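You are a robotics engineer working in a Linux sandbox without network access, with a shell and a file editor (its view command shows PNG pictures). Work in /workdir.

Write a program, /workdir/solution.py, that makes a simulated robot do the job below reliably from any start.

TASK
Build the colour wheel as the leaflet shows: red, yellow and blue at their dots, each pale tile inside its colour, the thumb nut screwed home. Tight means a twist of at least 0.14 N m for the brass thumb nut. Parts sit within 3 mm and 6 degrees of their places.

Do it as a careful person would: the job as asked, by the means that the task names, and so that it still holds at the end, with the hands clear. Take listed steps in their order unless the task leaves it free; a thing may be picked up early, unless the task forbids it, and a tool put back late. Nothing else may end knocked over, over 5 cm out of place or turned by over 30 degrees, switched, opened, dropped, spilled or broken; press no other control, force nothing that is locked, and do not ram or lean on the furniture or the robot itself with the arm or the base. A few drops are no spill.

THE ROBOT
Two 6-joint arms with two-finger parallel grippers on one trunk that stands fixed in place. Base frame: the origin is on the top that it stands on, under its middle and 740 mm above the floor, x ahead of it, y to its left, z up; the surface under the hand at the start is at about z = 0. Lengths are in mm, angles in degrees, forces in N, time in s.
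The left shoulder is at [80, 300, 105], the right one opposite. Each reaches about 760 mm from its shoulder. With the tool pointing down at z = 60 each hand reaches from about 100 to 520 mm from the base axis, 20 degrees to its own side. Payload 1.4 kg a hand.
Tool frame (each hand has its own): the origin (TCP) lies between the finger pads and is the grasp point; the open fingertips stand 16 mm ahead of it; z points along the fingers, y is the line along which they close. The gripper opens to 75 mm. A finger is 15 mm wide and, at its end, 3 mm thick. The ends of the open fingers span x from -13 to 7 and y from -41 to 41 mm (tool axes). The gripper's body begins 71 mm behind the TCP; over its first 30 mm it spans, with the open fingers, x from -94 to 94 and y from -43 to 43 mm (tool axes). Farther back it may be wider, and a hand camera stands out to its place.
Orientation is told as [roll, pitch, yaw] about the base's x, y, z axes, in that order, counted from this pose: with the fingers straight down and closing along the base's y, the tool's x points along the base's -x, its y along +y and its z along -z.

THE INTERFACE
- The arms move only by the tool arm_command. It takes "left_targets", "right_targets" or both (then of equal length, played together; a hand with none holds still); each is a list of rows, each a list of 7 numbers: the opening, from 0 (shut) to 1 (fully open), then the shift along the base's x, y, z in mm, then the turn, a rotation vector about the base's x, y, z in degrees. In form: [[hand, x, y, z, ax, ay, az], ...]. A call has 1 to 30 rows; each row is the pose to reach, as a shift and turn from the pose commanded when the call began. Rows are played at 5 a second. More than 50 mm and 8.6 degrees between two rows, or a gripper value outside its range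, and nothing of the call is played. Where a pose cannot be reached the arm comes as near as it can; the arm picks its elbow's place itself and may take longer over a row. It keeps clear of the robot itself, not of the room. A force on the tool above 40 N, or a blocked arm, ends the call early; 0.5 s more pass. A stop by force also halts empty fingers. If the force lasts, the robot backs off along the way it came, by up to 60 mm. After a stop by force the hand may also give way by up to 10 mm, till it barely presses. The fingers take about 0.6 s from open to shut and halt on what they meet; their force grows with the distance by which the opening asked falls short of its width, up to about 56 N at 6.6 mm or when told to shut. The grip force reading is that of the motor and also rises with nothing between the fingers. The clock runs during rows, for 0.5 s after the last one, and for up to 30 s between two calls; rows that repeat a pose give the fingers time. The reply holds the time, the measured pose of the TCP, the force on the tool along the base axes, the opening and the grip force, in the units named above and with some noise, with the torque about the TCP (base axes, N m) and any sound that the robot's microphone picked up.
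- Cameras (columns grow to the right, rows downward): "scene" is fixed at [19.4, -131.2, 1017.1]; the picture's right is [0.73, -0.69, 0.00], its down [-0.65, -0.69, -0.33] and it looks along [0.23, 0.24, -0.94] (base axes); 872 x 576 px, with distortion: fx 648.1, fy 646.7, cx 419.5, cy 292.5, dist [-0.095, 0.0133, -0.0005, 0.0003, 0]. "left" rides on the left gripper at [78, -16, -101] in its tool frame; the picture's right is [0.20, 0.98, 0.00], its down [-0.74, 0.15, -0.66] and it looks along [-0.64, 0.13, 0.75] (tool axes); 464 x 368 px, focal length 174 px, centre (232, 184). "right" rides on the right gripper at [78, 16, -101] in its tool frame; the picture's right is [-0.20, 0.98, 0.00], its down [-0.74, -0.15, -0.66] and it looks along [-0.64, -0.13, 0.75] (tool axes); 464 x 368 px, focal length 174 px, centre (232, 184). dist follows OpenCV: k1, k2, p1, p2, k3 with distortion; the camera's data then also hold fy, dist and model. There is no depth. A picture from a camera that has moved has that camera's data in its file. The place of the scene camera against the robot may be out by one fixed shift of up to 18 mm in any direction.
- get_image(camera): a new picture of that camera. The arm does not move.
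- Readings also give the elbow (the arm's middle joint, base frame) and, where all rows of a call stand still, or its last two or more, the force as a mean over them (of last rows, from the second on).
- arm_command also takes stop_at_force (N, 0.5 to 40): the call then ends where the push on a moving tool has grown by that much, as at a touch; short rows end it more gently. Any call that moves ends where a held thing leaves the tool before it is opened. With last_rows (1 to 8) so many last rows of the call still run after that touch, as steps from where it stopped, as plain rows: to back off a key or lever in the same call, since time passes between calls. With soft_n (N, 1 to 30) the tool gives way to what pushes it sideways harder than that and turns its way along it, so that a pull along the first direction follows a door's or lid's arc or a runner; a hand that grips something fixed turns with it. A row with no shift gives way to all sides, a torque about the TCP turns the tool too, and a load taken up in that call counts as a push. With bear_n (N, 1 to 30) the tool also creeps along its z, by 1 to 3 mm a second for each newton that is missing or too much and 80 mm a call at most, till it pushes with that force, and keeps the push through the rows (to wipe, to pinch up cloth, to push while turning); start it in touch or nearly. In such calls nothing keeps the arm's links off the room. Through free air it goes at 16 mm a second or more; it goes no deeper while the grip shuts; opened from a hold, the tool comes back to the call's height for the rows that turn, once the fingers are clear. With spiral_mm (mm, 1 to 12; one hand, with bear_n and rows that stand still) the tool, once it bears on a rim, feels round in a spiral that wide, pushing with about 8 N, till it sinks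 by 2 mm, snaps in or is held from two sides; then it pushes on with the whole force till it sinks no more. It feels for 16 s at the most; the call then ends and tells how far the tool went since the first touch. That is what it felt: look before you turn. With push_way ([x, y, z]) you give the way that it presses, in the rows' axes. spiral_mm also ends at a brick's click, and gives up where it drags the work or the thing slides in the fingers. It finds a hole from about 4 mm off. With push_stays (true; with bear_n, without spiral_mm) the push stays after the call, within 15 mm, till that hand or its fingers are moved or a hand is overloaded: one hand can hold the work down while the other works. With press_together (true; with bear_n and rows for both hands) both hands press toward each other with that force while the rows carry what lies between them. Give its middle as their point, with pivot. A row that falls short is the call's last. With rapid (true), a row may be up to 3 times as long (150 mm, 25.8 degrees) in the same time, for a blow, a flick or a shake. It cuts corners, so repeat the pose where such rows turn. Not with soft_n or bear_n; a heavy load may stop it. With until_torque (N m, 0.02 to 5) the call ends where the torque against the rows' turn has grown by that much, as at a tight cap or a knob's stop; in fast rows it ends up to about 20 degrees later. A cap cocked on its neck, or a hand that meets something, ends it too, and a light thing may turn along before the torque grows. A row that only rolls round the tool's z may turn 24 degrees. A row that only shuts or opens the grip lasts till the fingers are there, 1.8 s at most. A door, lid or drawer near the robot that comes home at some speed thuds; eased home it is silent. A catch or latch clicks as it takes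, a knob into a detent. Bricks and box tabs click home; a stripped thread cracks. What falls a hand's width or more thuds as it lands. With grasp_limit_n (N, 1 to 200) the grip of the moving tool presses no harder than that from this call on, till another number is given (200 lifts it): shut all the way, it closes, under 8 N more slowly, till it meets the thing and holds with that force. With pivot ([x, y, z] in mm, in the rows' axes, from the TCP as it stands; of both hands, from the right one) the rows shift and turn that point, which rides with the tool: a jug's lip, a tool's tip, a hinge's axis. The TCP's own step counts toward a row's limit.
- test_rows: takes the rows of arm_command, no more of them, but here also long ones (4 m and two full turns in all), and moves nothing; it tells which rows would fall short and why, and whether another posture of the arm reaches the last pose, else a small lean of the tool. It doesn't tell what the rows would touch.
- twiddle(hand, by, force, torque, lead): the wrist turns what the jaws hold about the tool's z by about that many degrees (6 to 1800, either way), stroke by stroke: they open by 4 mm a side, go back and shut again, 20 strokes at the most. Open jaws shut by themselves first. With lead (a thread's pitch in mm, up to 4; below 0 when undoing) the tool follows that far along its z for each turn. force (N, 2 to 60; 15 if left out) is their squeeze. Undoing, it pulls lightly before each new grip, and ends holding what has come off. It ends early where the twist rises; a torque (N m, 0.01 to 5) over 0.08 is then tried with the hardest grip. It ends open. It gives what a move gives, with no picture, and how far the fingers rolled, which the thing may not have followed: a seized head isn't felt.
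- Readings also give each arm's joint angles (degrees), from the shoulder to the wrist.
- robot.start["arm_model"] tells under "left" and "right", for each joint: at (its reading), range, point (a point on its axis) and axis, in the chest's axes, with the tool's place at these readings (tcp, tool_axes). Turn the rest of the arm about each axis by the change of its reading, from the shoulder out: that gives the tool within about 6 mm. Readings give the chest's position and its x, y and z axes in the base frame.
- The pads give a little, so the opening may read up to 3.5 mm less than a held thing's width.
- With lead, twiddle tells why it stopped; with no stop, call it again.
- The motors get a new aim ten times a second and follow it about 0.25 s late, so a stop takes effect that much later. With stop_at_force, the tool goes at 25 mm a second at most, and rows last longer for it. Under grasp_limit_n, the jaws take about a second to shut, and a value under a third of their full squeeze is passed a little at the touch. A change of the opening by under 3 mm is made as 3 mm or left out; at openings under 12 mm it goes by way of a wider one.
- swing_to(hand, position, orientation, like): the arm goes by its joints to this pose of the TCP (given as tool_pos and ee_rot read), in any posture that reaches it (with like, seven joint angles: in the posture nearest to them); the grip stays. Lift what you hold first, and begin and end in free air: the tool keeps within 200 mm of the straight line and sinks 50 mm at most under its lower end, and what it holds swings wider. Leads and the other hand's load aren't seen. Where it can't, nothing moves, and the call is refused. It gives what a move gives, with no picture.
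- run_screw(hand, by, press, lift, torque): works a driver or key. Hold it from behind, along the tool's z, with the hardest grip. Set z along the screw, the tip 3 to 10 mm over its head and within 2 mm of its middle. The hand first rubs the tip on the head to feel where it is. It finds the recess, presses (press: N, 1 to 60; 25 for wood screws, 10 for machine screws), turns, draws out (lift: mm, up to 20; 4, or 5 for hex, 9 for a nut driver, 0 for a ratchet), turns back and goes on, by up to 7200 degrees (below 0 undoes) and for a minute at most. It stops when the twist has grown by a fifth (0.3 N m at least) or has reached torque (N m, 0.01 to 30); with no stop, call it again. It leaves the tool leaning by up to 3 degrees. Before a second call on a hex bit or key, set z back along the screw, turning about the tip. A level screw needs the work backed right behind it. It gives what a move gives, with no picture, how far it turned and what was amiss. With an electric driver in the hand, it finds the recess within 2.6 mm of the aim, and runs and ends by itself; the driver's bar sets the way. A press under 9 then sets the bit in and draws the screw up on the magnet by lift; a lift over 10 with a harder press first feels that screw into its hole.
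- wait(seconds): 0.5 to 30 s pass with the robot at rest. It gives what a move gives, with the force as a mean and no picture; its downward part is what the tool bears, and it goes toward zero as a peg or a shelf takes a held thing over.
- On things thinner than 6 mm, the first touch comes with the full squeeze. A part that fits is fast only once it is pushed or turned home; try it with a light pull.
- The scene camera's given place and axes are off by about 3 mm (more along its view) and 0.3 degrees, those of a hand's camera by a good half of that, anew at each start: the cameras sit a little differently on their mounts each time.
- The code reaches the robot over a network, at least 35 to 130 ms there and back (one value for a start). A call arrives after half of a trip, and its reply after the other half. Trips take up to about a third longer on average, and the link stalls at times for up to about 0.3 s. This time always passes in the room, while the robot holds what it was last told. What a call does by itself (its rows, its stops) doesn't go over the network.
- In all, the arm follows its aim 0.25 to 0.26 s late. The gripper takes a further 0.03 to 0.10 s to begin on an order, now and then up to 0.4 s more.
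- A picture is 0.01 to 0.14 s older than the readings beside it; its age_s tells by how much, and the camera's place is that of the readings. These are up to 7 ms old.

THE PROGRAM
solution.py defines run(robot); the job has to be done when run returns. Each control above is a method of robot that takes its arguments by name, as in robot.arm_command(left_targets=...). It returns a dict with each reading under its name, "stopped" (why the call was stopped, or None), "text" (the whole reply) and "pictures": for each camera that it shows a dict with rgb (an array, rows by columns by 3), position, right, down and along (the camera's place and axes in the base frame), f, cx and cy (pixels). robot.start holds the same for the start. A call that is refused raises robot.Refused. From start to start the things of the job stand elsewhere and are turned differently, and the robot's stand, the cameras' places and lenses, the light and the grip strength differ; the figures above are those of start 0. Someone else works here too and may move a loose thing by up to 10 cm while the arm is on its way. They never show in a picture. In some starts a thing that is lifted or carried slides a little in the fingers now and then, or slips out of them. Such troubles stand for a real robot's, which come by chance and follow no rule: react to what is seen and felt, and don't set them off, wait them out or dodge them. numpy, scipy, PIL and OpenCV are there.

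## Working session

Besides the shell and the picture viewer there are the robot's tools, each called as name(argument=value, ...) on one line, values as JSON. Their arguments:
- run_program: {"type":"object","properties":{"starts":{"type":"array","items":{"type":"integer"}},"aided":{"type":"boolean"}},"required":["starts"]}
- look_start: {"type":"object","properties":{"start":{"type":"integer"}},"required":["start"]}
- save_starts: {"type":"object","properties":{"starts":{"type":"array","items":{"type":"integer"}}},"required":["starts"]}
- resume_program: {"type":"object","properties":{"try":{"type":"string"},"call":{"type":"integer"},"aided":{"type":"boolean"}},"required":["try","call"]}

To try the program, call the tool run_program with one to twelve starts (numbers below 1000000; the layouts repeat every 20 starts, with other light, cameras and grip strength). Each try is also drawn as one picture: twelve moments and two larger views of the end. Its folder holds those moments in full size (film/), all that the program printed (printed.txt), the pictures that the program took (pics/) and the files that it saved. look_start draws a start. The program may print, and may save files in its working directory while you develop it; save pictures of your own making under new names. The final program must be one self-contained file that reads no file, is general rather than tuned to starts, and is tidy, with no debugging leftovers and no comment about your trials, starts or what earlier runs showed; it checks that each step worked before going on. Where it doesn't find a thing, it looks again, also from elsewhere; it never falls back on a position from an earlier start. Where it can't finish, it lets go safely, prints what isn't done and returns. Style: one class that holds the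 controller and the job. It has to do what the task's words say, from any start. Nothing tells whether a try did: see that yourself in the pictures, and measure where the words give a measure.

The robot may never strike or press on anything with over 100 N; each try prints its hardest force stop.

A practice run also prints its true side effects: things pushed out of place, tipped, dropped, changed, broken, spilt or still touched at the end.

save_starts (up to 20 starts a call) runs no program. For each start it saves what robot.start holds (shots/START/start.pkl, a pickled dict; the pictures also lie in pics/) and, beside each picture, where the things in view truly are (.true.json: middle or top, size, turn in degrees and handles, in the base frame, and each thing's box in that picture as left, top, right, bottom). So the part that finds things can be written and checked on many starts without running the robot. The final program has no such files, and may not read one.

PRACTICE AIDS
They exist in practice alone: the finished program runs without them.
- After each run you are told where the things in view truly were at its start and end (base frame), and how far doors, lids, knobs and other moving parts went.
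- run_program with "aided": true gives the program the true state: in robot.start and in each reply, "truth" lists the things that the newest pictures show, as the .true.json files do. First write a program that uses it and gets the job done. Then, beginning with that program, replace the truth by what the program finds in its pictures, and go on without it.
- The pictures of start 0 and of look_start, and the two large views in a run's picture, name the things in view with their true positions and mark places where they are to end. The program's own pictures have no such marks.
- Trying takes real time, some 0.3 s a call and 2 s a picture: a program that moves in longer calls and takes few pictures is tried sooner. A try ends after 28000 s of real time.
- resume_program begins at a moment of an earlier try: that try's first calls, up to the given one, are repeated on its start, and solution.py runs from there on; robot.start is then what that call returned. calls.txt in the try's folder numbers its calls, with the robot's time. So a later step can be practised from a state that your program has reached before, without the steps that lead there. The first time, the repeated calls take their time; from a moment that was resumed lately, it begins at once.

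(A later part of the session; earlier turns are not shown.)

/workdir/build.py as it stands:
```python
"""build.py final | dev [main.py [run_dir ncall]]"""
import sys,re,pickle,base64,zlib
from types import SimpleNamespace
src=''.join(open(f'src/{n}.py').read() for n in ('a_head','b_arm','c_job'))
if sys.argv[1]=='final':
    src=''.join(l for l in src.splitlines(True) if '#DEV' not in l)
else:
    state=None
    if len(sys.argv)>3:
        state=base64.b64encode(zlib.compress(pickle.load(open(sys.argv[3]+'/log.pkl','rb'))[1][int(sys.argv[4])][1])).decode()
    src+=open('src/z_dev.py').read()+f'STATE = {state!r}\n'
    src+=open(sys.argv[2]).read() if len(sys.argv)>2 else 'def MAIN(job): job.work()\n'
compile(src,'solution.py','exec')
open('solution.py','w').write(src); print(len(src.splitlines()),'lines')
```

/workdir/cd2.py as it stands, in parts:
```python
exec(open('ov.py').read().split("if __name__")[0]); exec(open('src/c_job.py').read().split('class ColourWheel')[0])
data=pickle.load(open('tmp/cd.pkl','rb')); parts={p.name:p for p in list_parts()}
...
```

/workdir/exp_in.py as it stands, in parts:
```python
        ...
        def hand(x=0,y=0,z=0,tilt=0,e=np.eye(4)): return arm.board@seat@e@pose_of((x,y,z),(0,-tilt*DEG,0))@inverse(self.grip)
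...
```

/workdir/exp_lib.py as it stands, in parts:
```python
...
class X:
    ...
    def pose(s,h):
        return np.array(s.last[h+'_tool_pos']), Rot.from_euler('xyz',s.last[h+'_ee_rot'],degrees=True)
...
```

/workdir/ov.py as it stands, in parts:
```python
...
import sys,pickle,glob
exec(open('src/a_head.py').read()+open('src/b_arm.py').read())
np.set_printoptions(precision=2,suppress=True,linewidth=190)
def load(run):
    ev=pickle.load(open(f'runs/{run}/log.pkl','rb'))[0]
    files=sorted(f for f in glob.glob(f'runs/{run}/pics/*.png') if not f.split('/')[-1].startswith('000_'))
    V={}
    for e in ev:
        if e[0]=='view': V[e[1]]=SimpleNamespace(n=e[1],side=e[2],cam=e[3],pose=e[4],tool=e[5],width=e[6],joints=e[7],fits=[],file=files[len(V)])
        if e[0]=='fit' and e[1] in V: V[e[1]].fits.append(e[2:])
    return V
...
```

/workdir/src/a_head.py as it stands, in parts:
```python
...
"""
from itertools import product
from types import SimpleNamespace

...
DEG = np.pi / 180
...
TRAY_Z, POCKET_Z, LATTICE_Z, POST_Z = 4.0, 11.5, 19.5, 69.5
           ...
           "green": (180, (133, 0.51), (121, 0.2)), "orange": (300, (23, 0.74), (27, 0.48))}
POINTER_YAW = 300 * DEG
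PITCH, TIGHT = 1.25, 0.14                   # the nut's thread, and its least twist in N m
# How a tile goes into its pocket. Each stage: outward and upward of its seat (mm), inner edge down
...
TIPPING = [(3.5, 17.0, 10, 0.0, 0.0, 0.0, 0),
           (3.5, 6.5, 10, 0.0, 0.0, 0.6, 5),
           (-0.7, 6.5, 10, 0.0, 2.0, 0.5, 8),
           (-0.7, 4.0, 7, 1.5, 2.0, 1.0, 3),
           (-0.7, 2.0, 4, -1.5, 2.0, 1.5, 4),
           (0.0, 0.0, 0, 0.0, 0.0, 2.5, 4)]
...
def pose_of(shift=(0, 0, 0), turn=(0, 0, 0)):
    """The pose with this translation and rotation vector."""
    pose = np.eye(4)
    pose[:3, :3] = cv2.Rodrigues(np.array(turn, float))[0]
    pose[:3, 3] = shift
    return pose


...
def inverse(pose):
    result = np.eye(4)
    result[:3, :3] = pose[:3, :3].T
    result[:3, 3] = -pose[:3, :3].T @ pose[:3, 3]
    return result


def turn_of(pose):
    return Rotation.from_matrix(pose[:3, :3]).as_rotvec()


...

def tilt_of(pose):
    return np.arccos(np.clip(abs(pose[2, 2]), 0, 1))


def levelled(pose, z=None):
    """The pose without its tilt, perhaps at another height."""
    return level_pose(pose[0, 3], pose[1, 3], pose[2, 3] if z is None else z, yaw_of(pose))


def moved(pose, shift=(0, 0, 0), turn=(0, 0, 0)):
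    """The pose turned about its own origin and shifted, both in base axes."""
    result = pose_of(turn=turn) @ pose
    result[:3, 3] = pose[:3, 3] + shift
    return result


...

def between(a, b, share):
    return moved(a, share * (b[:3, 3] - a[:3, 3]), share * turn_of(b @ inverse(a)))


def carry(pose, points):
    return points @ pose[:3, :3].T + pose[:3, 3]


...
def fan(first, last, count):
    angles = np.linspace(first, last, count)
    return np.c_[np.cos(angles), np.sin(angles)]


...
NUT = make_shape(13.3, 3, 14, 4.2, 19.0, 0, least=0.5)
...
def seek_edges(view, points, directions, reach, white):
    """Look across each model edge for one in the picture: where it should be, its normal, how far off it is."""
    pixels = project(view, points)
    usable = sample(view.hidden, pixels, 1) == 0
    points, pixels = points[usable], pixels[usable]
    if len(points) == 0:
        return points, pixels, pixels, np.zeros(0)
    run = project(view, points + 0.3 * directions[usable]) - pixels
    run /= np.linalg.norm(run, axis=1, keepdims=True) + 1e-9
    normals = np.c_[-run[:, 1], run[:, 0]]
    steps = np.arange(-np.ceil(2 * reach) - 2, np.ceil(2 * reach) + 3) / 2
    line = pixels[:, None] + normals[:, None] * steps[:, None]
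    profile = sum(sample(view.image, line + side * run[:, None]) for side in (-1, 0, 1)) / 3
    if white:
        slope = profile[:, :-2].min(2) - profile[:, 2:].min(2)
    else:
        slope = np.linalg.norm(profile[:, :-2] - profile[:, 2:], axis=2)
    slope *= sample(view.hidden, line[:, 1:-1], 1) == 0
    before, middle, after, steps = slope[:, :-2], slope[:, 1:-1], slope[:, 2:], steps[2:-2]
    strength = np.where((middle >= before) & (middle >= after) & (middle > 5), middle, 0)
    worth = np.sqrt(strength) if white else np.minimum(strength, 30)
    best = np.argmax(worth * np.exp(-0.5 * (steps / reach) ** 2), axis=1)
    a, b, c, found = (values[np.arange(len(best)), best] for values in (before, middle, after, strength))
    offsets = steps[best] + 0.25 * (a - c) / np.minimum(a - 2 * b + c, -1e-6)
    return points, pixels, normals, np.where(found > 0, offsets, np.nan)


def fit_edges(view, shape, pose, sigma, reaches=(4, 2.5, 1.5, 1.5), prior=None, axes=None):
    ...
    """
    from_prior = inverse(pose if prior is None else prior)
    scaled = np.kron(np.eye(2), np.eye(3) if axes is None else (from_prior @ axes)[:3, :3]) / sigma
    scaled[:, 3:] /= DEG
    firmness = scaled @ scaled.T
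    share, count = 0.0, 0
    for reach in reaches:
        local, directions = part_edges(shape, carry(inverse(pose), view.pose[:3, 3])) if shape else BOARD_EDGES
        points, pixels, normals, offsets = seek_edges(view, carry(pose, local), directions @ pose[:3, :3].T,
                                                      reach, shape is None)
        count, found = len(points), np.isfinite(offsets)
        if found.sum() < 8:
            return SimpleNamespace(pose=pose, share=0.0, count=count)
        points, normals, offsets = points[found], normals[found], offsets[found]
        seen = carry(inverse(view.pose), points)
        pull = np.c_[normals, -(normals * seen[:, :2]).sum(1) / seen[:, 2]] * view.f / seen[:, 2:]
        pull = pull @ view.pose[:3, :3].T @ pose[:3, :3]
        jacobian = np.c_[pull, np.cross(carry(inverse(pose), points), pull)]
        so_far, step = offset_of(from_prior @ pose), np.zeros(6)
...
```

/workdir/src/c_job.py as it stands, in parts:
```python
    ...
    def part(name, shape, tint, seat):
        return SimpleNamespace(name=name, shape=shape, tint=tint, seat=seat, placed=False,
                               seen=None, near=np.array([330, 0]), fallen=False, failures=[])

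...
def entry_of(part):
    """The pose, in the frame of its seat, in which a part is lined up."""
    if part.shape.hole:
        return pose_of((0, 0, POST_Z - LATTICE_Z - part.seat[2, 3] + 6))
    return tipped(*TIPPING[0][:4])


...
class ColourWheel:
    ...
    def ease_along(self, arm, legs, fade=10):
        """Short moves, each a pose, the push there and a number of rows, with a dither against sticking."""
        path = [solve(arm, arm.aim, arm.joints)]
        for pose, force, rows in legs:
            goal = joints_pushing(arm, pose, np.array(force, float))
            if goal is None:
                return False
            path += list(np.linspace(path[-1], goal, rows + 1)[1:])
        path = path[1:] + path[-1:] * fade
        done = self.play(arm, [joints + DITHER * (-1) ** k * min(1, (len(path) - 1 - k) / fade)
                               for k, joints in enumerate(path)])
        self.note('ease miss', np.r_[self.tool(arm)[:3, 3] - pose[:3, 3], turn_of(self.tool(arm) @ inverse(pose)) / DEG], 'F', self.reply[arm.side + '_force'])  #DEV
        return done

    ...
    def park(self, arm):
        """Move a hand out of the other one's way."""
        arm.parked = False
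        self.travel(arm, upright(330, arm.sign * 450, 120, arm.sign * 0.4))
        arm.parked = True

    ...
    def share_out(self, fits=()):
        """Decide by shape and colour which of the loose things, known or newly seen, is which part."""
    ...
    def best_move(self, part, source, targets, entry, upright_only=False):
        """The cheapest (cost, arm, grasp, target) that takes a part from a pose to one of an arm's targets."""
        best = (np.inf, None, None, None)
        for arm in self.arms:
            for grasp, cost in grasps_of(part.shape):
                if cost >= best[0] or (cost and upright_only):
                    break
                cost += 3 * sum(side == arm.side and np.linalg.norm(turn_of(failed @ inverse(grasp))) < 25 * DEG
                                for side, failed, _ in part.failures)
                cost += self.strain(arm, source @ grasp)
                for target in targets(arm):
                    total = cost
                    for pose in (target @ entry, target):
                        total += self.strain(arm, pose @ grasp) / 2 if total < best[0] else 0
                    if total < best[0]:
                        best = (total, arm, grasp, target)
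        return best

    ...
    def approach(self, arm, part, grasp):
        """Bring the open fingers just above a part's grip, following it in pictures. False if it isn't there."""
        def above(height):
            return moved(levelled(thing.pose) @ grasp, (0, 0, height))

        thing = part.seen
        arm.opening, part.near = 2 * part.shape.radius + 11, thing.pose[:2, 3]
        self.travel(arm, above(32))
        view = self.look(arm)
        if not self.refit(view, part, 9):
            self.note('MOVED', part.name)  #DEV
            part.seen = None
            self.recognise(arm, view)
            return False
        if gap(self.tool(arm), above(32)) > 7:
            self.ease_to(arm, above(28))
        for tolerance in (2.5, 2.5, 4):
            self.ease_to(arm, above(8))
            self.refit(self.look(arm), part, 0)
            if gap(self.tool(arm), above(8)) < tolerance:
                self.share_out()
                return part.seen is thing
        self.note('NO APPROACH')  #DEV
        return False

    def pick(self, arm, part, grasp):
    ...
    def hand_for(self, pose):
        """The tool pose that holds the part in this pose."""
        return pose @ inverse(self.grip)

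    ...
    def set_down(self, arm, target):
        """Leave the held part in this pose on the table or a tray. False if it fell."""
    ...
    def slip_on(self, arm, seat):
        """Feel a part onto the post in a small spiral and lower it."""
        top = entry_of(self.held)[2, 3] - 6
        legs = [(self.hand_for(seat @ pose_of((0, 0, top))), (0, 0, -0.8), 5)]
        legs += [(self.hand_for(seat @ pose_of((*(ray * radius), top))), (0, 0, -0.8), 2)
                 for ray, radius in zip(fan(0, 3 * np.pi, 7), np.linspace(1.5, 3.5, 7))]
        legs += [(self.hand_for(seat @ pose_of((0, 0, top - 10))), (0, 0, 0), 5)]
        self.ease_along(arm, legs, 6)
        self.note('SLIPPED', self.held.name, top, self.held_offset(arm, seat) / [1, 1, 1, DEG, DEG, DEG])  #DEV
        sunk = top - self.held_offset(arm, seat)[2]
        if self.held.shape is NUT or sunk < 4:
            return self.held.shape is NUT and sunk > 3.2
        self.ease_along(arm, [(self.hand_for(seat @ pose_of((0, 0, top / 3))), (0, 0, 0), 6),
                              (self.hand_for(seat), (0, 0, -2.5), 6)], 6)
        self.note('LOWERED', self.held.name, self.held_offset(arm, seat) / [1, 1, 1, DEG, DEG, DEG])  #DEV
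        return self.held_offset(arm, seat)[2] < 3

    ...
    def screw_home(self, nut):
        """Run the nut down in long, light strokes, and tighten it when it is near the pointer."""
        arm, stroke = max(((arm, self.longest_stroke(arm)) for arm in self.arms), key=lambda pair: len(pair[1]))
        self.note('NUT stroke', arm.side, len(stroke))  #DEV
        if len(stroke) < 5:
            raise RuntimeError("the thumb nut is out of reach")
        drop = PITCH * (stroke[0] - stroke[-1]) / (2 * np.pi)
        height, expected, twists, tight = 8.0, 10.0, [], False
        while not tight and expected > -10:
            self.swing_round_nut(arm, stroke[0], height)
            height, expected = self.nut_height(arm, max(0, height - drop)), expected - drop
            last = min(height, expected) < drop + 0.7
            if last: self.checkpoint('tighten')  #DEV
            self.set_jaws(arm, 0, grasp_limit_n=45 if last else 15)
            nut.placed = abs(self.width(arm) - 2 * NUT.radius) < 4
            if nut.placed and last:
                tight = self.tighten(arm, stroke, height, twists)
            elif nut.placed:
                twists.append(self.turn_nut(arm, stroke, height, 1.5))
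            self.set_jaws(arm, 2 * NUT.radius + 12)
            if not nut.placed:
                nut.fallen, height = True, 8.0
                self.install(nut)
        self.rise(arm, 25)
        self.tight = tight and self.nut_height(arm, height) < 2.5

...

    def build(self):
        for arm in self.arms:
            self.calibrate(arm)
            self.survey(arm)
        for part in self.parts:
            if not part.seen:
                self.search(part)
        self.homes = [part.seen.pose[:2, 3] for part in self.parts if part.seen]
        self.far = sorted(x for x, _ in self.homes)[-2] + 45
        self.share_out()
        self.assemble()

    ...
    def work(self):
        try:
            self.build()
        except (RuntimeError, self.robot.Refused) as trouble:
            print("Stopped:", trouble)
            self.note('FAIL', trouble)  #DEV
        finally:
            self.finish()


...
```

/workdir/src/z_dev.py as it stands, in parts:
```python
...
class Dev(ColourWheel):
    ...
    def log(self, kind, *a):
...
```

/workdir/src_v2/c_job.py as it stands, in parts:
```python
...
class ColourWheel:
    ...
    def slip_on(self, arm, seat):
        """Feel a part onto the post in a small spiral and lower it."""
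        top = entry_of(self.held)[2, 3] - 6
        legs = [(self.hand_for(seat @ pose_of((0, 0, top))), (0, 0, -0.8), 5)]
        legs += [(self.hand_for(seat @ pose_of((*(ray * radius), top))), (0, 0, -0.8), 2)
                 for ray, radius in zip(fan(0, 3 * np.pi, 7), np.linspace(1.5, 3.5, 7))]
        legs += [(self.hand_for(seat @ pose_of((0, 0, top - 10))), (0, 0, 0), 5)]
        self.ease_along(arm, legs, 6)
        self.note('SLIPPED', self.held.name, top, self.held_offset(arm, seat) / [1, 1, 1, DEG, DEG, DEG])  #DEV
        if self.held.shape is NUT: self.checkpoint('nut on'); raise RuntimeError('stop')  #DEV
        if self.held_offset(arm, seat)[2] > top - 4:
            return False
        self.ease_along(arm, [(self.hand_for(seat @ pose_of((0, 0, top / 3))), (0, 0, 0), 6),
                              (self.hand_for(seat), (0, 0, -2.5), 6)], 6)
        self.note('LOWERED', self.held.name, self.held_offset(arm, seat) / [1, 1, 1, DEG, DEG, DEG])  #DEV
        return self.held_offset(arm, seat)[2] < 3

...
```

```bash
cd /workdir && cat > tmp/snd.py <<'EOF'
import pickle,glob,sys,numpy as np,collections
for d in sorted(glob.glob(f'runs/{sys.argv[1]}*')):
    ev=pickle.load(open(d+'/log.pkl','rb'))[0]
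    calls=[e for e in ev if e[0]=='call']
    keys=collections.Counter(k for e in calls for k in e[5])
    odd=[(e[1],k,e[5][k]) for e in calls for k in e[5] if keys[k]<len(calls)*.5]
    snd=[(e[1],l) for e in calls for l in e[5]['text'].splitlines() if any(w in l.lower() for w in('sound','hear','click','thud','crack'))]
    F=max((np.linalg.norm(e[5][e[3]+'_force']),e[1]) for e in calls)
    T=max((abs(e[5][e[3]+'_ft_torque'][2]),e[1]) for e in calls)
    print(d,'F',F,'Tz',T,odd[:4],snd[:4])
EOF
python3 tmp/snd.py 015
```

```text
runs/015_start60 F (np.float64(9.438749917229506), 560) Tz (0.54, 564) [(1, 'left_mean force', [0.86, -0.57, -0.34]), (1, 'right_mean force', [-0.09, 0.16, -0.04]), (3, 'left_mean force', [-2.71, 1.3, -1.71]), (3, 'right_mean force', [0.21, -0.03, 0.0])] []
runs/015_start61 F (np.float64(11.66233252827238), 475) Tz (0.38, 520) [(36, "right joints allow a turn about the tool's z of", [100.0, -140.0]), (38, "right joints allow a turn about the tool's z of", [200.0, -40.0]), (40, "right joints allow a turn about the tool's z of", [120.0, -120.0]), (42, "right joints allow a turn about the tool's z of", [40.0, -200.0])] []
runs/015_start62 F (np.float64(12.19426094521517), 348) Tz (0.48, 490) [(1, 'left_mean force', [0.71, -0.61, -1.02]), (1, 'right_mean force', [-0.05, 0.1, 0.0]), (3, 'left_mean force', [2.26, -1.44, 1.2]), (3, 'right_mean force', [0.01, 0.0, 0.29])] []
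runs/015_start63 F (np.float64(13.275918047351755), 173) Tz (0.48, 586) [(1, "left joints allow a turn about the tool's z of", [140.0, -100.0]), (3, "left joints allow a turn about the tool's z of", [50.0, -40.0]), (5, "left joints allow a turn about the tool's z of", [120.0, -120.0]), (7, "left joints allow a turn about the tool's z of", [40.0, -50.0])] []
runs/015_start64 F (np.float64(11.214722466472365), 562) Tz (0.51, 572) [(1, 'left_mean force', [2.81, -1.79, 1.08]), (1, 'right_mean force', [0.08, -0.08, -0.22]), (3, 'left_mean force', [2.36, -1.58, 1.27]), (3, 'right_mean force', [-0.15, -0.07, 0.09])] []
runs/015_start65 F (np.float64(11.881498222025707), 267) Tz (0.51, 451) [(1, 'left_mean force', [3.13, -1.85, 1.35]), (1, 'right_mean force', [-0.02, -0.16, 0.08]), (3, 'left_mean force', [1.84, -1.86, 0.63]), (3, 'right_mean force', [-0.23, -0.1, 0.16])] []
runs/015_start66 F (np.float64(10.598584811190596), 214) Tz (0.5, 445) [(1, 'left_mean force', [0.4, -0.16, -0.83]), (1, 'right_mean force', [-0.22, -0.15, -0.05]), (3, 'left_mean force', [2.47, -1.71, 1.11]), (3, 'right_mean force', [-0.18, -0.02, -0.06])] []
runs/015_start67 F (np.float64(10.433599570617995), 609) Tz (0.48, 644) [(1, 'left_mean force', [1.75, -0.87, -0.37]), (1, 'right_mean force', [0.06, 0.15, 0.23]), (1, "left joints allow a turn about the tool's z of", [140.0, -100.0]), (3, 'left_mean force', [-2.92, 3.76, -2.28])] []
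runs/015_start68 F (np.float64(10.362914647916387), 248) Tz (0.52, 485) [(1, 'left_mean force', [0.85, -0.28, -0.42]), (1, 'right_mean force', [0.09, -0.03, -0.05]), (3, 'left_mean force', [3.05, -1.96, 1.48]), (3, 'right_mean force', [0.17, -0.04, -0.01])] []
runs/015_start69 F (np.float64(13.143059004660977), 425) Tz (0.49, 498) [(1, 'left_mean force', [2.28, -1.39, 0.71]), (1, 'right_mean force', [0.04, -0.08, -0.08]), (3, 'left_mean force', [-1.06, 1.37, -0.5]), (3, 'right_mean force', [0.1, -0.08, -0.1])] []
runs/015_start72 F (np.float64(9.457801012920498), 254) Tz (0.47, 524) [(1, 'left_mean force', [1.69, -1.0, 0.2]), (1, 'right_mean force', [0.18, 0.15, 0.02]), (3, 'left_mean force', [-2.33, 1.99, -1.26]), (3, 'right_mean force', [0.0, 0.29, -0.03])] []
runs/015_start77 F (np.float64(12.231516668017912), 259) Tz (0.49, 446) [(1, 'left_mean force', [2.2, -1.68, 0.14]), (1, 'right_mean force', [-0.25, 0.34, -0.37]), (3, 'left_mean force', [2.23, -1.77, 0.93]), (3, 'right_mean force', [0.12, 0.26, 0.05])] []
```

View /workdir/runs/015_start64/film.png

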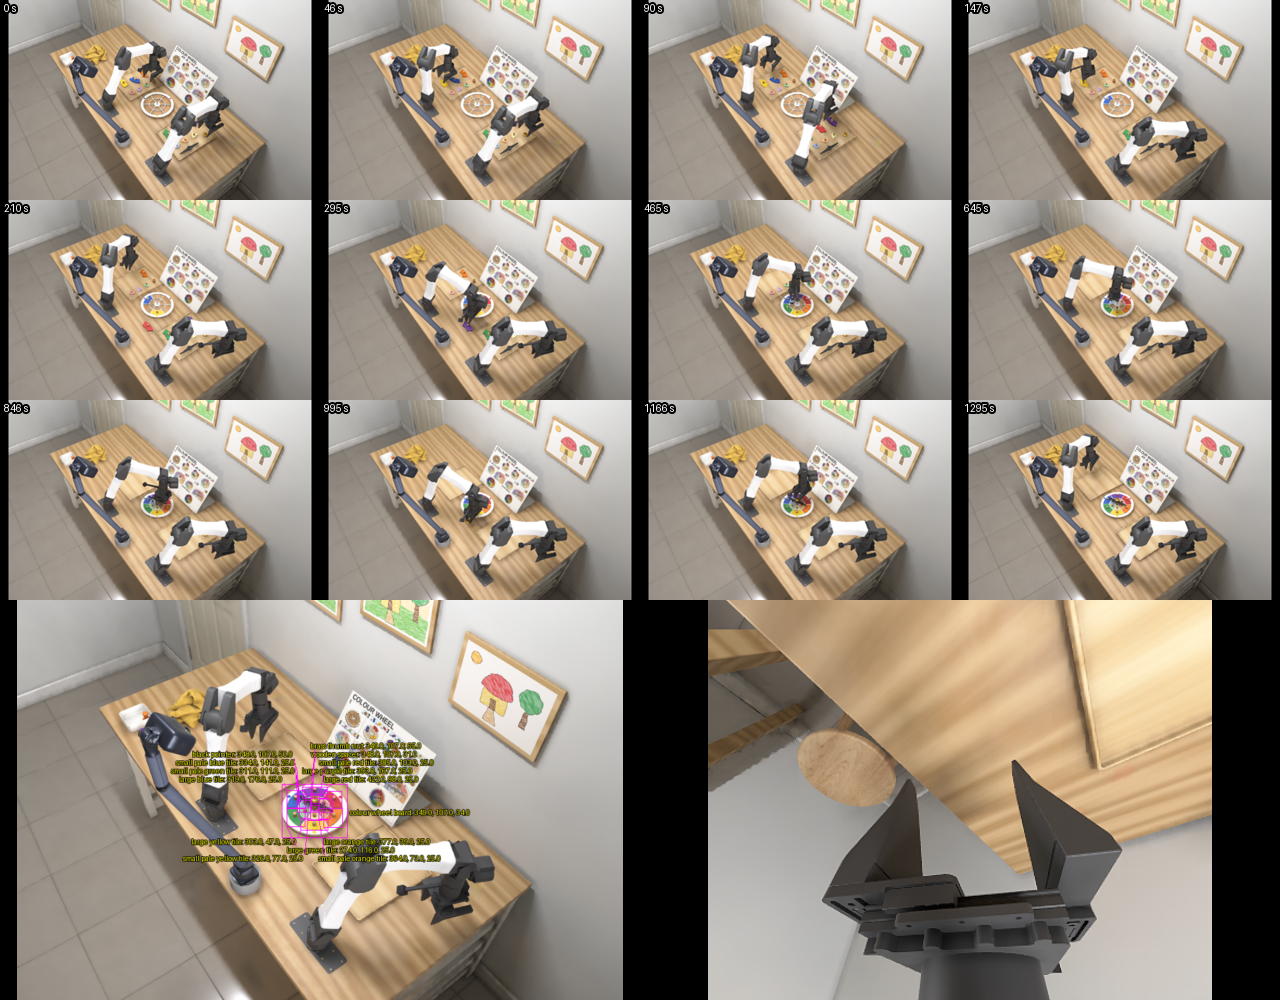

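```bash
cd /workdir && ls shots | head -30 | tr '\n' ' '; ls shots/3 shots/3/pics; ls tmp | tr '\n' ' '
```

```text
0 1 10 11 12 13 14 15 16 17 18 19 2 3 4 5 6 7 8 9 shots/3:
pics
start.pkl

shots/3/pics:
000_left.json
000_left.png
000_left.true.json
000_right.json
000_right.png
000_right.true.json
000_scene.json
000_scene.png
000_scene.true.json
a.png all.txt b.png cal.pkl cd.pkl cd2.pkl chaos.py h_left.png h_right.png leaf.png m0.png m12.png m16.png m4.png m8.png notes.txt poses.pkl slip.py snd.py t1.py t2.py t3.py t4.py t5.py tp0.txt tp1.txt tp2.txt tp3.txt x 
```

```bash
cd /workdir && cat > tmp/lf.py <<'EOF'
import cv2,numpy as np
ims=[]
for s in (1,6,9,13,15,18):
    im=cv2.imread(f'shots/{s}/pics/000_scene.png')
    im=cv2.resize(im,None,fx=2,fy=2,interpolation=cv2.INTER_CUBIC)
    M=cv2.getRotationMatrix2D((1240,260),38,1.15); M[:,2]+=(330-1240,300-260)
    o=cv2.warpAffine(im,M,(700,600)); cv2.putText(o,str(s),(5,25),0,1,(0,0,255),2); ims.append(o)
cv2.imwrite('tmp/a.png',np.vstack([np.hstack(ims[:3]),np.hstack(ims[3:])]))
EOF
python3 tmp/lf.py
```

```text
(no output)
```

View /workdir/tmp/a.png

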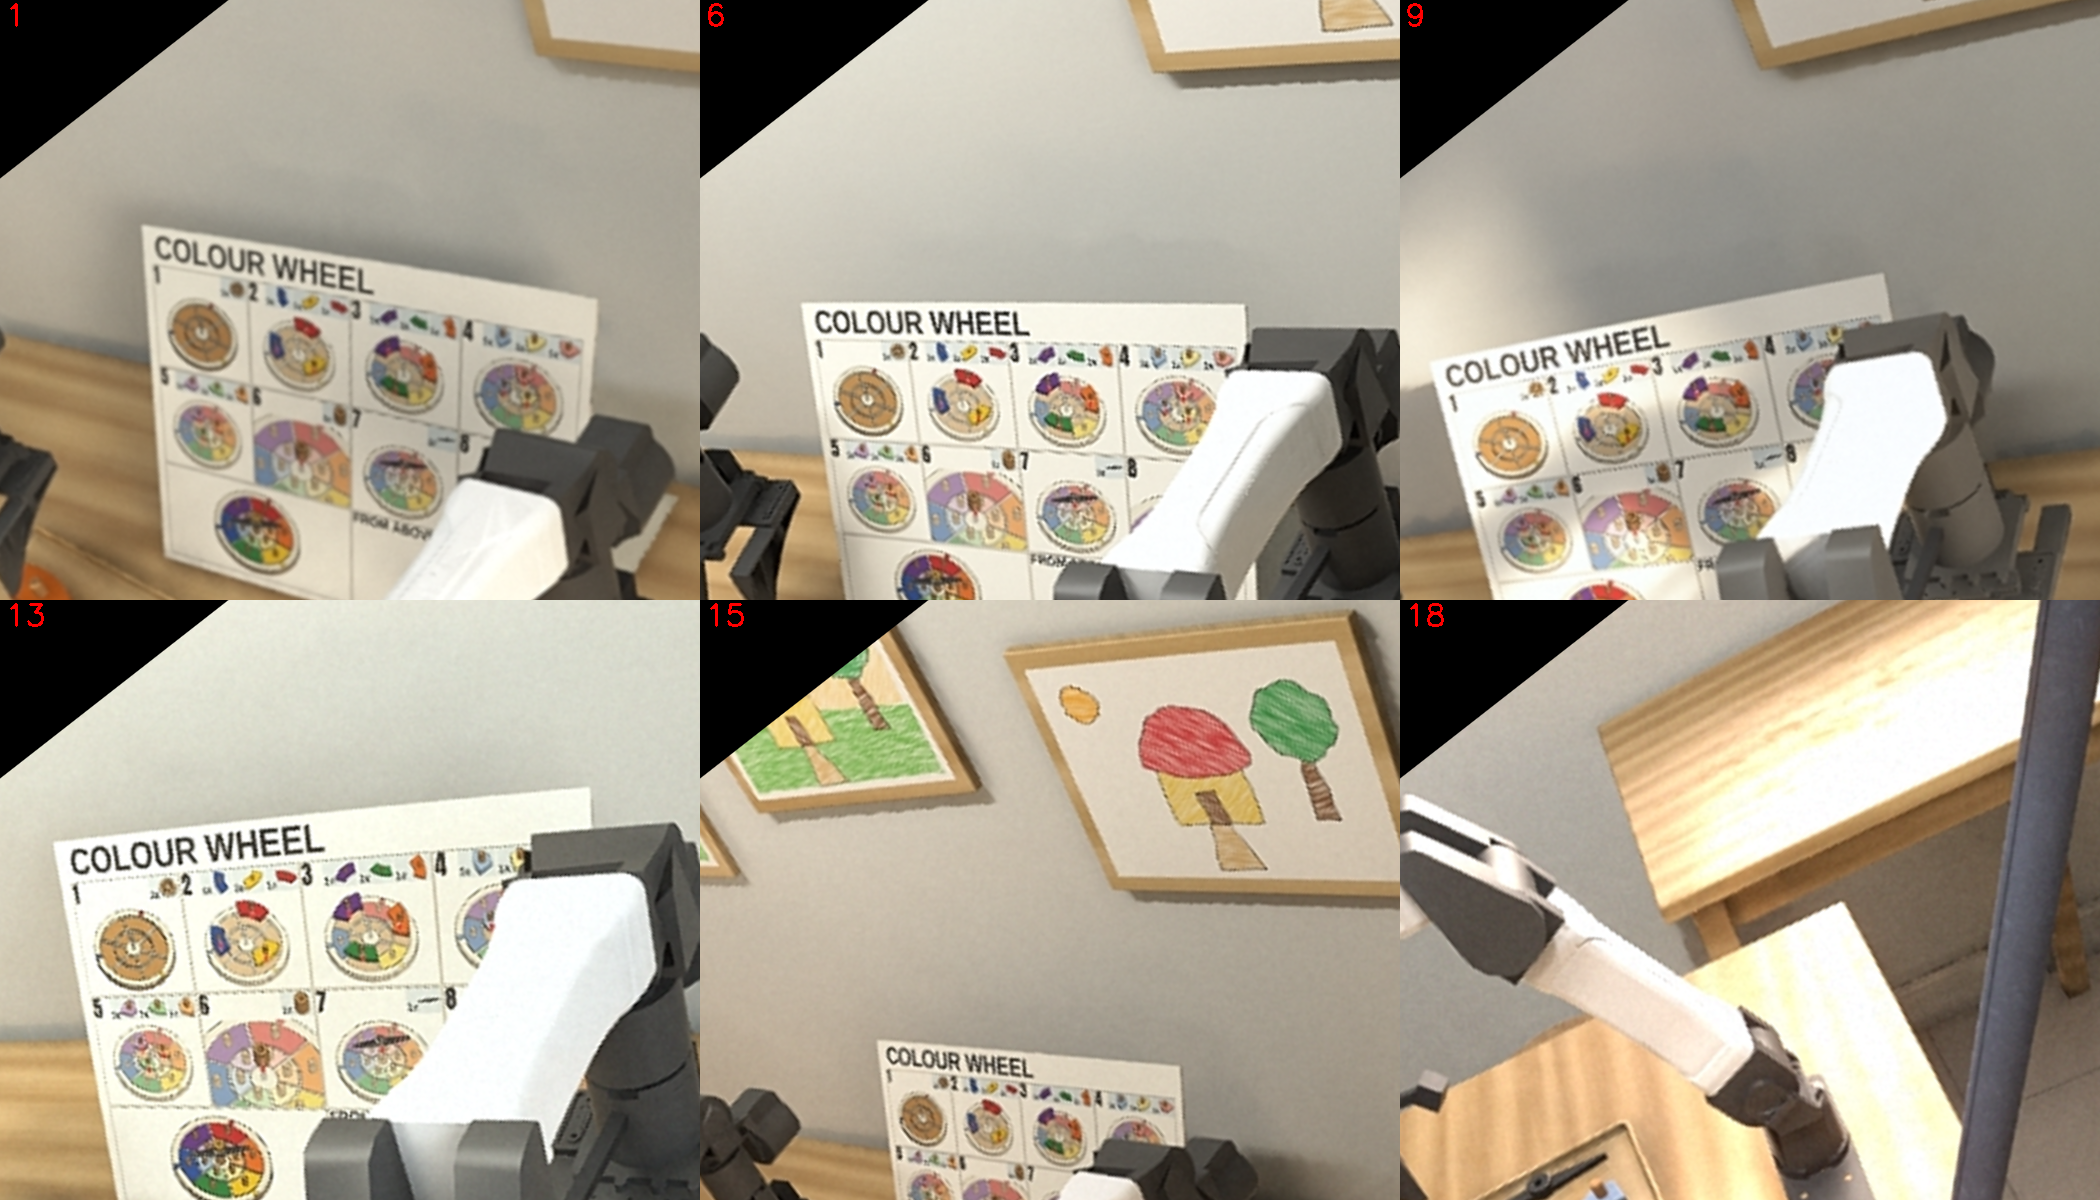

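View /workdir/tmp/leaf.png

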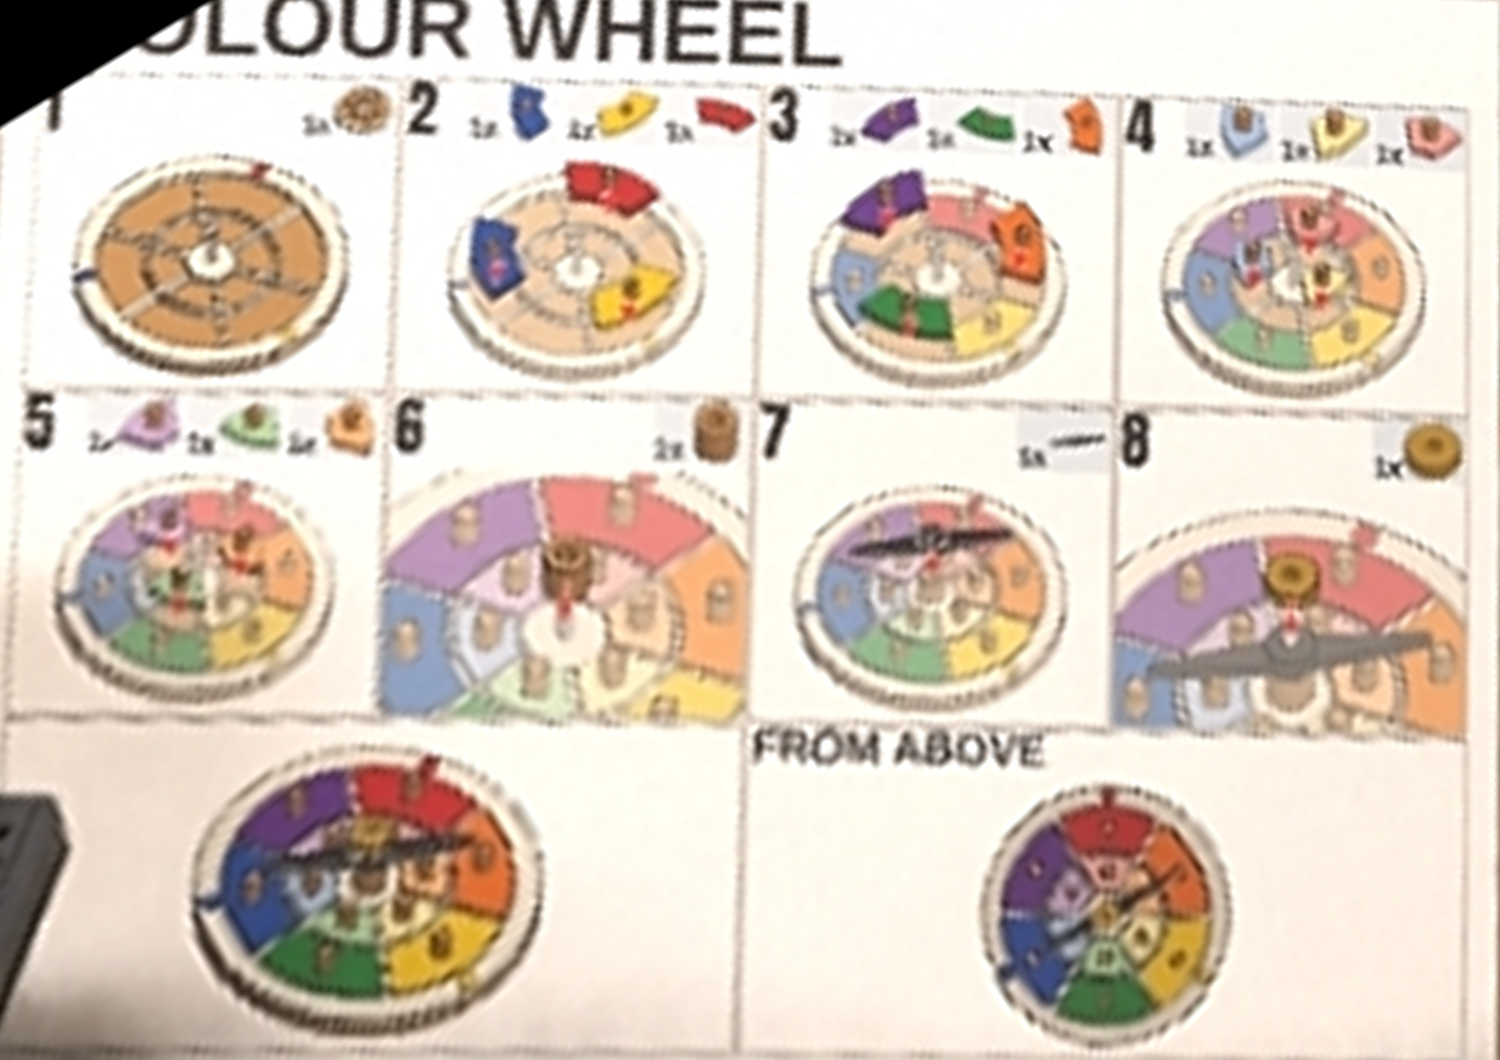

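```bash
cd /workdir && for f in runs/01[2-5]*/notes.txt; do echo -n "$(echo $f | cut -d/ -f2): "; grep -A1 " rim " $f | grep calib | sed 's/.*calib \([a-z]*\).*worst \([0-9.]*\).*/\1 \2/' | tr '\n' ' '; echo -n " seated min: "; grep " seated " $f | sed 's/.* seated [a-z ]* \([0-9.]*\) .*/\1/' | sort -n | head -3 | tr '\n' ' '; echo -n " nut: "; grep "NUT seen" $f | tail -1 | cut -d' ' -f6-; done
```

```text
012_start24: left 2.63 right 4.70  seated min: 0.37 0.47 0.48  nut: 0.86 74 [-0.16 -0.06 0.63]
012_start25: left 2.83 right 4.94  seated min: 0.38 0.39 0.40  nut: 0.73 75 [-0.28 0.20 0.00]
012_start27: left 4.93 right 1.93  seated min: 0.36 0.40 0.43  nut: 0.60 75 [-0.05 -0.15 0.50]
012_start28: left 2.42 right 2.76  seated min: 0.34 0.46 0.53  nut: 0.91 75 [0.10 -0.14 0.96]
012_start30: left 2.04 right 3.65  seated min: 0.42 0.42 0.47  nut: 0.76 74 [0.16 0.10 0.15]
012_start31: left 2.78 right 2.02  seated min: 0.39 0.44 0.47  nut: 0.84 75 [-0.19 0.02 0.85]
012_start32: left 2.16 right 2.43  seated min: 0.42 0.42 0.49  nut: 0.65 75 [-0.14 -0.17 1.02]
012_start34: left 3.44 right 2.77  seated min: 0.46 0.48 0.49  nut: 0.76 75 [-0.16 0.08 0.49]
012_start35: left 2.34 right 3.01  seated min: 0.33 0.46 0.50  nut: seen 0.77 74 [0.35 0.20 1.51]
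012_start36: left 2.00 right 3.53  seated min: 0.35 0.41 0.46  nut: seen 0.79 75 [0.12 -0.03 1.00]
012_start38: left 2.70 right 2.32  seated min: 0.41 0.47 0.49  nut: 0.81 74 [0.08 0.24 0.86]
012_start39: left 1.65 right 2.27  seated min: 0.44 0.48 0.49  nut: 0.84 75 [-0.13 -0.15 1.17]
013_start20: left 1.23 right 3.10  seated min: 0.55 0.59 0.61  nut: 0.89 74 [-0.35 0.05 0.69]
013_start22: left 2.41 right 4.07  seated min: 0.48 0.54 0.57  nut: 0.81 75 [-0.28 0.18 0.06]
013_start26: left 2.46 right 4.92  seated min: 0.76 0.80 0.96  nut: 013_start29: left 2.77 right 1.54  seated min: 0.65 0.66 0.67  nut: 013_start33: left 2.11 right 2.03  seated min: 0.59 0.62 0.62  nut: 0.70 74 [-0.14 0.00 0.26]
013_start37: left 3.25 right 3.92  seated min: 0.75  nut: 014_start21: left 2.75 right 3.16  seated min: 0.74 0.78 0.86  nut: 014_start23: left 1.96 right 1.90  seated min: 0.55 0.58 0.61  nut: 0.71 75 [0.26 0.18 1.13]
014_start44: left 1.92 right 3.20  seated min: 0.62 0.62 0.66  nut: 014_start46: left 2.41 right 5.16 right 2.36  seated min: 0.64 0.66 0.72  nut: 014_start49: left 2.85 right 1.45  seated min: 0.60 0.62 0.65  nut: 0.80 75 [-0.14 -0.15 0.57]
014_start57: left 3.75 right 3.90  seated min: 0.40 0.55 0.56  nut: 015_start60: left 1.52 right 2.80  seated min: 0.56 0.58 0.58  nut: 0.79 75 [-0.25 0.15 0.16]
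015_start61: left 1.82 right 5.06 right 2.49  seated min: 0.55 0.58 0.62  nut: 0.79 75 [-0.04 -0.04 0.18]
015_start62: left 2.19 right 4.46  seated min: 0.48 0.56 0.65  nut: 0.84 74 [-0.46 0.31 0.66]
015_start63: left 1.91 right 1.84  seated min: 0.62 0.62 0.62  nut: 0.84 75 [0.08 0.02 0.43]
015_start64: left 2.81 right 4.10  seated min: 0.56 0.62 0.63  nut: 0.79 75 [-0.18 -0.03 0.55]
015_start65: left 3.53 right 4.81  seated min: 0.61 0.63 0.67  nut: 0.82 74 [-0.30 0.26 0.61]
015_start66: left 2.15 right 5.26 right 3.06  seated min: 0.59 0.65 0.66  nut: 0.80 75 [-0.11 -0.08 0.76]
015_start67: left 4.73 right 1.74  seated min: 0.46 0.57 0.60  nut: 0.85 74 [0.07 -0.01 0.71]
015_start68: left 2.23 right 5.12 right 2.10  seated min: 0.54 0.59 0.62  nut: 0.84 75 [-0.24 0.03 0.46]
015_start69: left 2.63 right 1.58  seated min: 0.63 0.63 0.66  nut: 0.79 75 [-0.06 -0.21 0.76]
015_start72: left 2.01 right 2.19  seated min: 0.58 0.63 0.65  nut: 0.81 75 [-0.24 -0.01 0.68]
015_start77: left 3.34 right 4.40  seated min: 0.47 0.55 0.58  nut: 0.80 75 [-0.24 0.29 0.32]
```

```bash
cd /workdir && cp -r src src_v4 && python3 - <<'EOF'
p='src/c_job.py'; s=open(p).read()
def sub(a,b):
    global s
    assert s.count(a)==1,(s.count(a),a)
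    s=s.replace(a,b)
sub('''        """Feel a part onto the post in a small spiral and lower it."""
        top = entry_of(self.held)[2, 3] - 6
        legs = [(self.hand_for(seat @ pose_of((0, 0, top))), (0, 0, -0.8), 5)]
        legs += [(self.hand_for(seat @ pose_of((*(ray * radius), top))), (0, 0, -0.8), 2)
                 for ray, radius in zip(fan(0, 3 * np.pi, 7), np.linspace(1.5, 3.5, 7))]
        legs += [(self.hand_for(seat @ pose_of((0, 0, top - 10))), (0, 0, 0), 5)]
        self.ease_along(arm, legs, 6)
''','''        """Feel a part onto the post in a small spiral and lower it; the nut only as far as the thread."""
        def leg(x, y, z, rows, push=0.0):
            return self.hand_for(seat @ pose_of((x, y, z))), (0, 0, -push), rows

        top = entry_of(self.held)[2, 3] - HOVER
        spiral = np.c_[fan(0, 4 * np.pi, 11) * np.linspace(2, 4.5, 11)[:, None], top - np.linspace(4, 7, 11)]
        self.ease_along(arm, [leg(0, 0, top - 4, 6), *(leg(*place, 2) for place in spiral), leg(0, 0, top - 10, 5)], 6)
''')
sub('''        if self.held.shape is NUT or sunk < 4:
            return self.held.shape is NUT and sunk > 3.2
        self.ease_along(arm, [(self.hand_for(seat @ pose_of((0, 0, top / 3))), (0, 0, 0), 6),
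                              (self.hand_for(seat), (0, 0, -2.5), 6)], 6)
''','''        if self.held.shape is NUT:
            return sunk > 3.2
        if sunk < 4:
            return False
        self.ease_along(arm, [leg(0, 0, top / 3, 6), leg(0, 0, 0, 6, 2.5)], 6)
''')
sub("POST_Z - LATTICE_Z - part.seat[2, 3] + 6))","POST_Z - LATTICE_Z - part.seat[2, 3] + HOVER))")
sub("if len(stroke) < 5:","if len(stroke) < 3:")
sub('''            if goal is None:
                return False
            path += list''','''            if goal is None or path[0] is None:
                return False
            path += list''')
sub('''    def build(self):
        for arm''','''    def prepare(self):
        """Calibrate the arms, and find the board and every part."""
        for arm''')
sub('''        self.share_out()
        self.assemble()

    def assemble(self):
''','''        self.share_out()

    def assemble(self):
''')
sub('''        for arm in self.arms:
            if not arm.parked:
                if self.held:
                    self.set_down(arm, levelled(self.held.seen.pose))
                self.park(arm)
        undone''','''        for arm in self.arms:
            if not arm.parked:
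                with suppress(self.robot.Refused):
                    if self.held:
                        self.set_down(arm, levelled(self.held.seen.pose))
                    self.park(arm)
        undone''')
sub('''            self.build()
''','''            self.prepare()
            self.assemble()
''')
open(p,'w').write(s)
p='src/a_head.py'; s=open(p).read()
sub("from itertools import product\n","from contextlib import suppress\nfrom itertools import product\n")
sub("POINTER_YAW = 300 * DEG\n","POINTER_YAW = 300 * DEG                     # the pointer lies on the line from blue to orange\nHOVER = 6.0                                 # how far above the post a part is lined up\n")
open(p,'w').write(s)
EOF
python3 build.py final && awk 'length>120{print FILENAME": "FNR": "length}' solution.py; grep -n "DEV\|self.note\|self.log\|checkpoint" solution.py
cat > tmp/unused.py <<'EOF'
import ast,collections
src=open('solution.py').read(); t=ast.parse(src)
names=collections.Counter(n.id for n in ast.walk(t) if isinstance(n,ast.Name) and isinstance(n.ctx,ast.Load))
attrs=collections.Counter(n.attr for n in ast.walk(t) if isinstance(n,ast.Attribute) and isinstance(n.ctx,ast.Load))
for n in ast.walk(t):
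    if isinstance(n,ast.FunctionDef):
        if not names[n.name] and not attrs[n.name]: print('unused def',n.name)
        if not ast.get_docstring(n): print('  nodoc',n.name,n.end_lineno-n.lineno)
        loads={m.id for m in ast.walk(n) if isinstance(m,ast.Name) and isinstance(m.ctx,ast.Load)}
        for m in ast.walk(n):
            if isinstance(m,ast.Name) and isinstance(m.ctx,ast.Store) and m.id not in loads and m.id!='_': print('unused local',n.name,m.id)
        for a in n.args.args:
            if a.arg not in loads: print('unused arg',n.name,a.arg)
for n in t.body:
    for m in ast.walk(n) if isinstance(n,ast.Assign) else []:
        if isinstance(m,ast.Name) and isinstance(m.ctx,ast.Store) and not names[m.id]: print('unused const',m.id)
    if isinstance(n,(ast.Import,ast.ImportFrom)):
        for a in n.names:
            if not names[a.asname or a.name]: print('unused import',a.name)
for n in ast.walk(t):
    if isinstance(n,ast.Call) and getattr(n.func,'id','')=='SimpleNamespace':
        for k in n.keywords:
            if k.arg and not attrs[k.arg]: print('unused field',k.arg)
EOF
python3 tmp/unused.py | tr '\n' ';'
```

```text
1336 lines
  nodoc level_pose 1;  nodoc inverse 4;  nodoc turn_of 1;  nodoc yaw_of 1;unused def tilt_of;  nodoc tilt_of 1;  nodoc at_height 1;unused def between;  nodoc between 1;  nodoc carry 1;  nodoc wrap 1;  nodoc axes_pose 5;  nodoc read_tool 2;  nodoc read_camera 1;  nodoc fan 2;  nodoc circle 1;  nodoc raised 1;  nodoc blade_outline 5;  nodoc sample 5;unused local fit_edges pixels;  nodoc share_of 1;  nodoc true_mount 2;  nodoc tipped 1;  nodoc run 1;  nodoc add 2;  nodoc facing 1;  nodoc part 2;  nodoc misfit 4;unused def __init__;  nodoc __init__ 8;  nodoc call 2;  nodoc width 1;  nodoc tool 1;unused arg tool self;unused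 arg vertical self;  nodoc rise 3;  nodoc set_jaws 2;  nodoc look 5;unused arg viewpoint self;unused arg fit_errors self;unused arg refit self;  nodoc holding 1;  nodoc assemble 3;  nodoc work 7;  nodoc boards 1;  nodoc misfits 5;  nodoc direct 2;  nodoc above 1;  nodoc leg 1;
```

```bash
cd /workdir && python3 - <<'EOF'
import re
def edit(p,subs,docs):
    s=open(p).read()
    for a,b in subs:
        assert s.count(a)==1,(p,s.count(a),a)
        s=s.replace(a,b)
    for name,doc in docs.items():
        m=list(re.finditer(r'^( *)def '+name+r'\(.*\):\n',s,re.M)); assert len(m)==1,(name,len(m))
        m=m[0]; s=s[:m.end()]+m.group(1)+'    """'+doc+'"""\n'+s[m.end():]
    open(p,'w').write(s)
tilt='''def tilt_of(pose):
    return np.arccos(np.clip(abs(pose[2, 2]), 0, 1))


'''
edit('src/a_head.py',[(tilt,''),('''def between(a, b, share):
    return moved(a, share * (b[:3, 3] - a[:3, 3]), share * turn_of(b @ inverse(a)))


''',''),
('return points, pixels, pixels, np.zeros(0)','return points, pixels, np.zeros(0)'),
('return points, pixels, normals, np.where','return points, normals, np.where'),
('''        points, pixels, normals, offsets = seek_edges(view, carry(pose, local), directions @ pose[:3, :3].T,
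                                                      reach, shape is None)
''','''        points, normals, offsets = seek_edges(view, carry(pose, local), directions @ pose[:3, :3].T, reach, not shape)
'''),
('"""Look across each model edge for one in the picture: where it should be, its normal, how far off it is."""',
 '"""Look across the model\'s edges for those in the picture: the points in sight, their normals and offsets."""'),
],dict(level_pose='A pose without tilt.',turn_of='The rotation vector of a pose.',carry='Points given in the frame of a pose, in the frame that the pose is given in.',
wrap='The angle brought to within half a period of zero.',axes_pose='The pose with these nearly orthonormal axes and this position.',
read_tool="A tool's pose as its arm reads it.",read_camera="A hand camera's pose as its arm reads it.",
fan='Unit vectors at evenly spaced angles.',raised='Points of a plane at this height.',blade_outline="Points and outward normals of the pointer's two blades.",
sample="An image's values at these pixels."))
edit('src/b_arm.py',[],dict(true_mount="Where the camera really sits in the tool's frame."))
edit('src/c_job.py',[],dict(tipped="A tile's pose in the frame of its seat at a stage of TIPPING.",
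call="Use one of the robot's controls, and take over the arm's readings from its reply.",
look="A new view from an arm's camera.",holding="Whether the jaws are as wide as the part in hand.",
set_jaws="Open or shut the jaws while the hand stands still.",
assemble="Put the parts in place in the leaflet's order, and screw the nut home.",work="Do the whole job."))
s=open('src/z_dev.py').read(); open('src/z_dev.py','w').write('\n\n'+tilt+s)
EOF
python3 build.py final && awk 'length>120{print FILENAME": "FNR": "length}' solution.py; python3 tmp/unused.py | tr '\n' ';'; sed -n '/^class ColourWheel/,/^    def look(/p' solution.py | head -60; grep -n "seek_edges" *.py | grep -v solution
```

```text
1346 lines
  nodoc inverse 4;  nodoc yaw_of 1;  nodoc at_height 1;  nodoc circle 1;  nodoc share_of 1;  nodoc run 1;  nodoc add 2;  nodoc facing 1;  nodoc part 2;  nodoc misfit 4;unused def __init__;  nodoc __init__ 8;  nodoc width 1;  nodoc tool 1;unused arg tool self;unused arg vertical self;  nodoc rise 3;unused arg viewpoint self;unused arg fit_errors self;unused arg refit self;  nodoc boards 1;  nodoc misfits 5;  nodoc direct 2;  nodoc above 1;  nodoc leg 1;class ColourWheel:
    """The controller of both arms, and the job."""

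    def __init__(self, robot):
        self.robot, self.reply = robot, robot.start
        self.arms = [describe_arm(robot.start, side) for side in ("left", "right")]
        self.parts = list_parts()
        self.held = None                        # the part in hand
        self.taken, self.grip = None, None      # its pose in the tool's frame when it was taken, and now
        self.homes = []                         # where the parts lay at first
        self.far = 510.0                        # the leaflet stands beyond this x
        self.tight = False

    # ---------------------------------------------------------------------------------------- moving

    def call(self, control, arm, **arguments):
        """Use one of the robot's controls, and take over the arm's readings from its reply."""
        self.reply = getattr(self.robot, control)(**arguments)
        self.read_joints(arm, read_tool(self.reply, arm.side))

    def read_joints(self, arm, tool):
        """Take over the arm's joint readings, refined by the finer reading of its tool."""
        coarse = np.radians(self.reply[arm.side + "_joint angles"])[JOINTS]
        fine = solve(arm, tool, coarse)
        arm.joints = coarse if fine is None else fine

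    def width(self, arm):
        return self.reply[arm.side + "_width"]

    def tool(self, arm):
        return true_tool(arm, arm.joints)

    def play(self, arm, path, **options):
        """Send an arm along these joint readings, about one row for each. False if it was stopped."""
        poses = [arm.aim]
        for pose in (forward(arm, joints)[0] for joints in path if joints is not None):
            last = poses[-1]
            shift, turn = pose[:3, 3] - last[:3, 3], turn_of(pose @ inverse(last))
            steps = int(max(np.linalg.norm(shift) / 48, np.linalg.norm(turn) / (8.3 * DEG))) + 1
            poses += [moved(last, shift * k / steps, turn * k / steps) for k in range(1, steps + 1)]
        poses.pop(0)
        while poses:
            rows = []
            while poses and len(rows) < 30:
                turn = turn_of(poses[0] @ inverse(arm.aim)) / DEG
                if np.linalg.norm(turn) > 165:
                    break
                last = poses.pop(0)
                rows.append(np.r_[arm.opening / OPEN, last[:3, 3] - arm.aim[:3, 3], turn].tolist())
            self.call("arm_command", arm, **{arm.side + "_targets": rows}, **options)
            arm.aim = last
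            if self.reply["stopped"] or "out of reach" in self.reply["text"]:
                arm.aim = read_tool(self.reply, arm.side)
                return False
        return True

    def ease_along(self, arm, legs, fade=10):
        """Short moves, each a pose, the push there and a number of rows, with a dither against sticking."""
        path = [solve(arm, arm.aim, arm.joints)]
        for pose, force, rows in legs:
geo2.py:26:        pts,pix,nrm,off=seek_edges(view,view.hidden,W,along(N)@pose[:3,:3].T,2,True)
```

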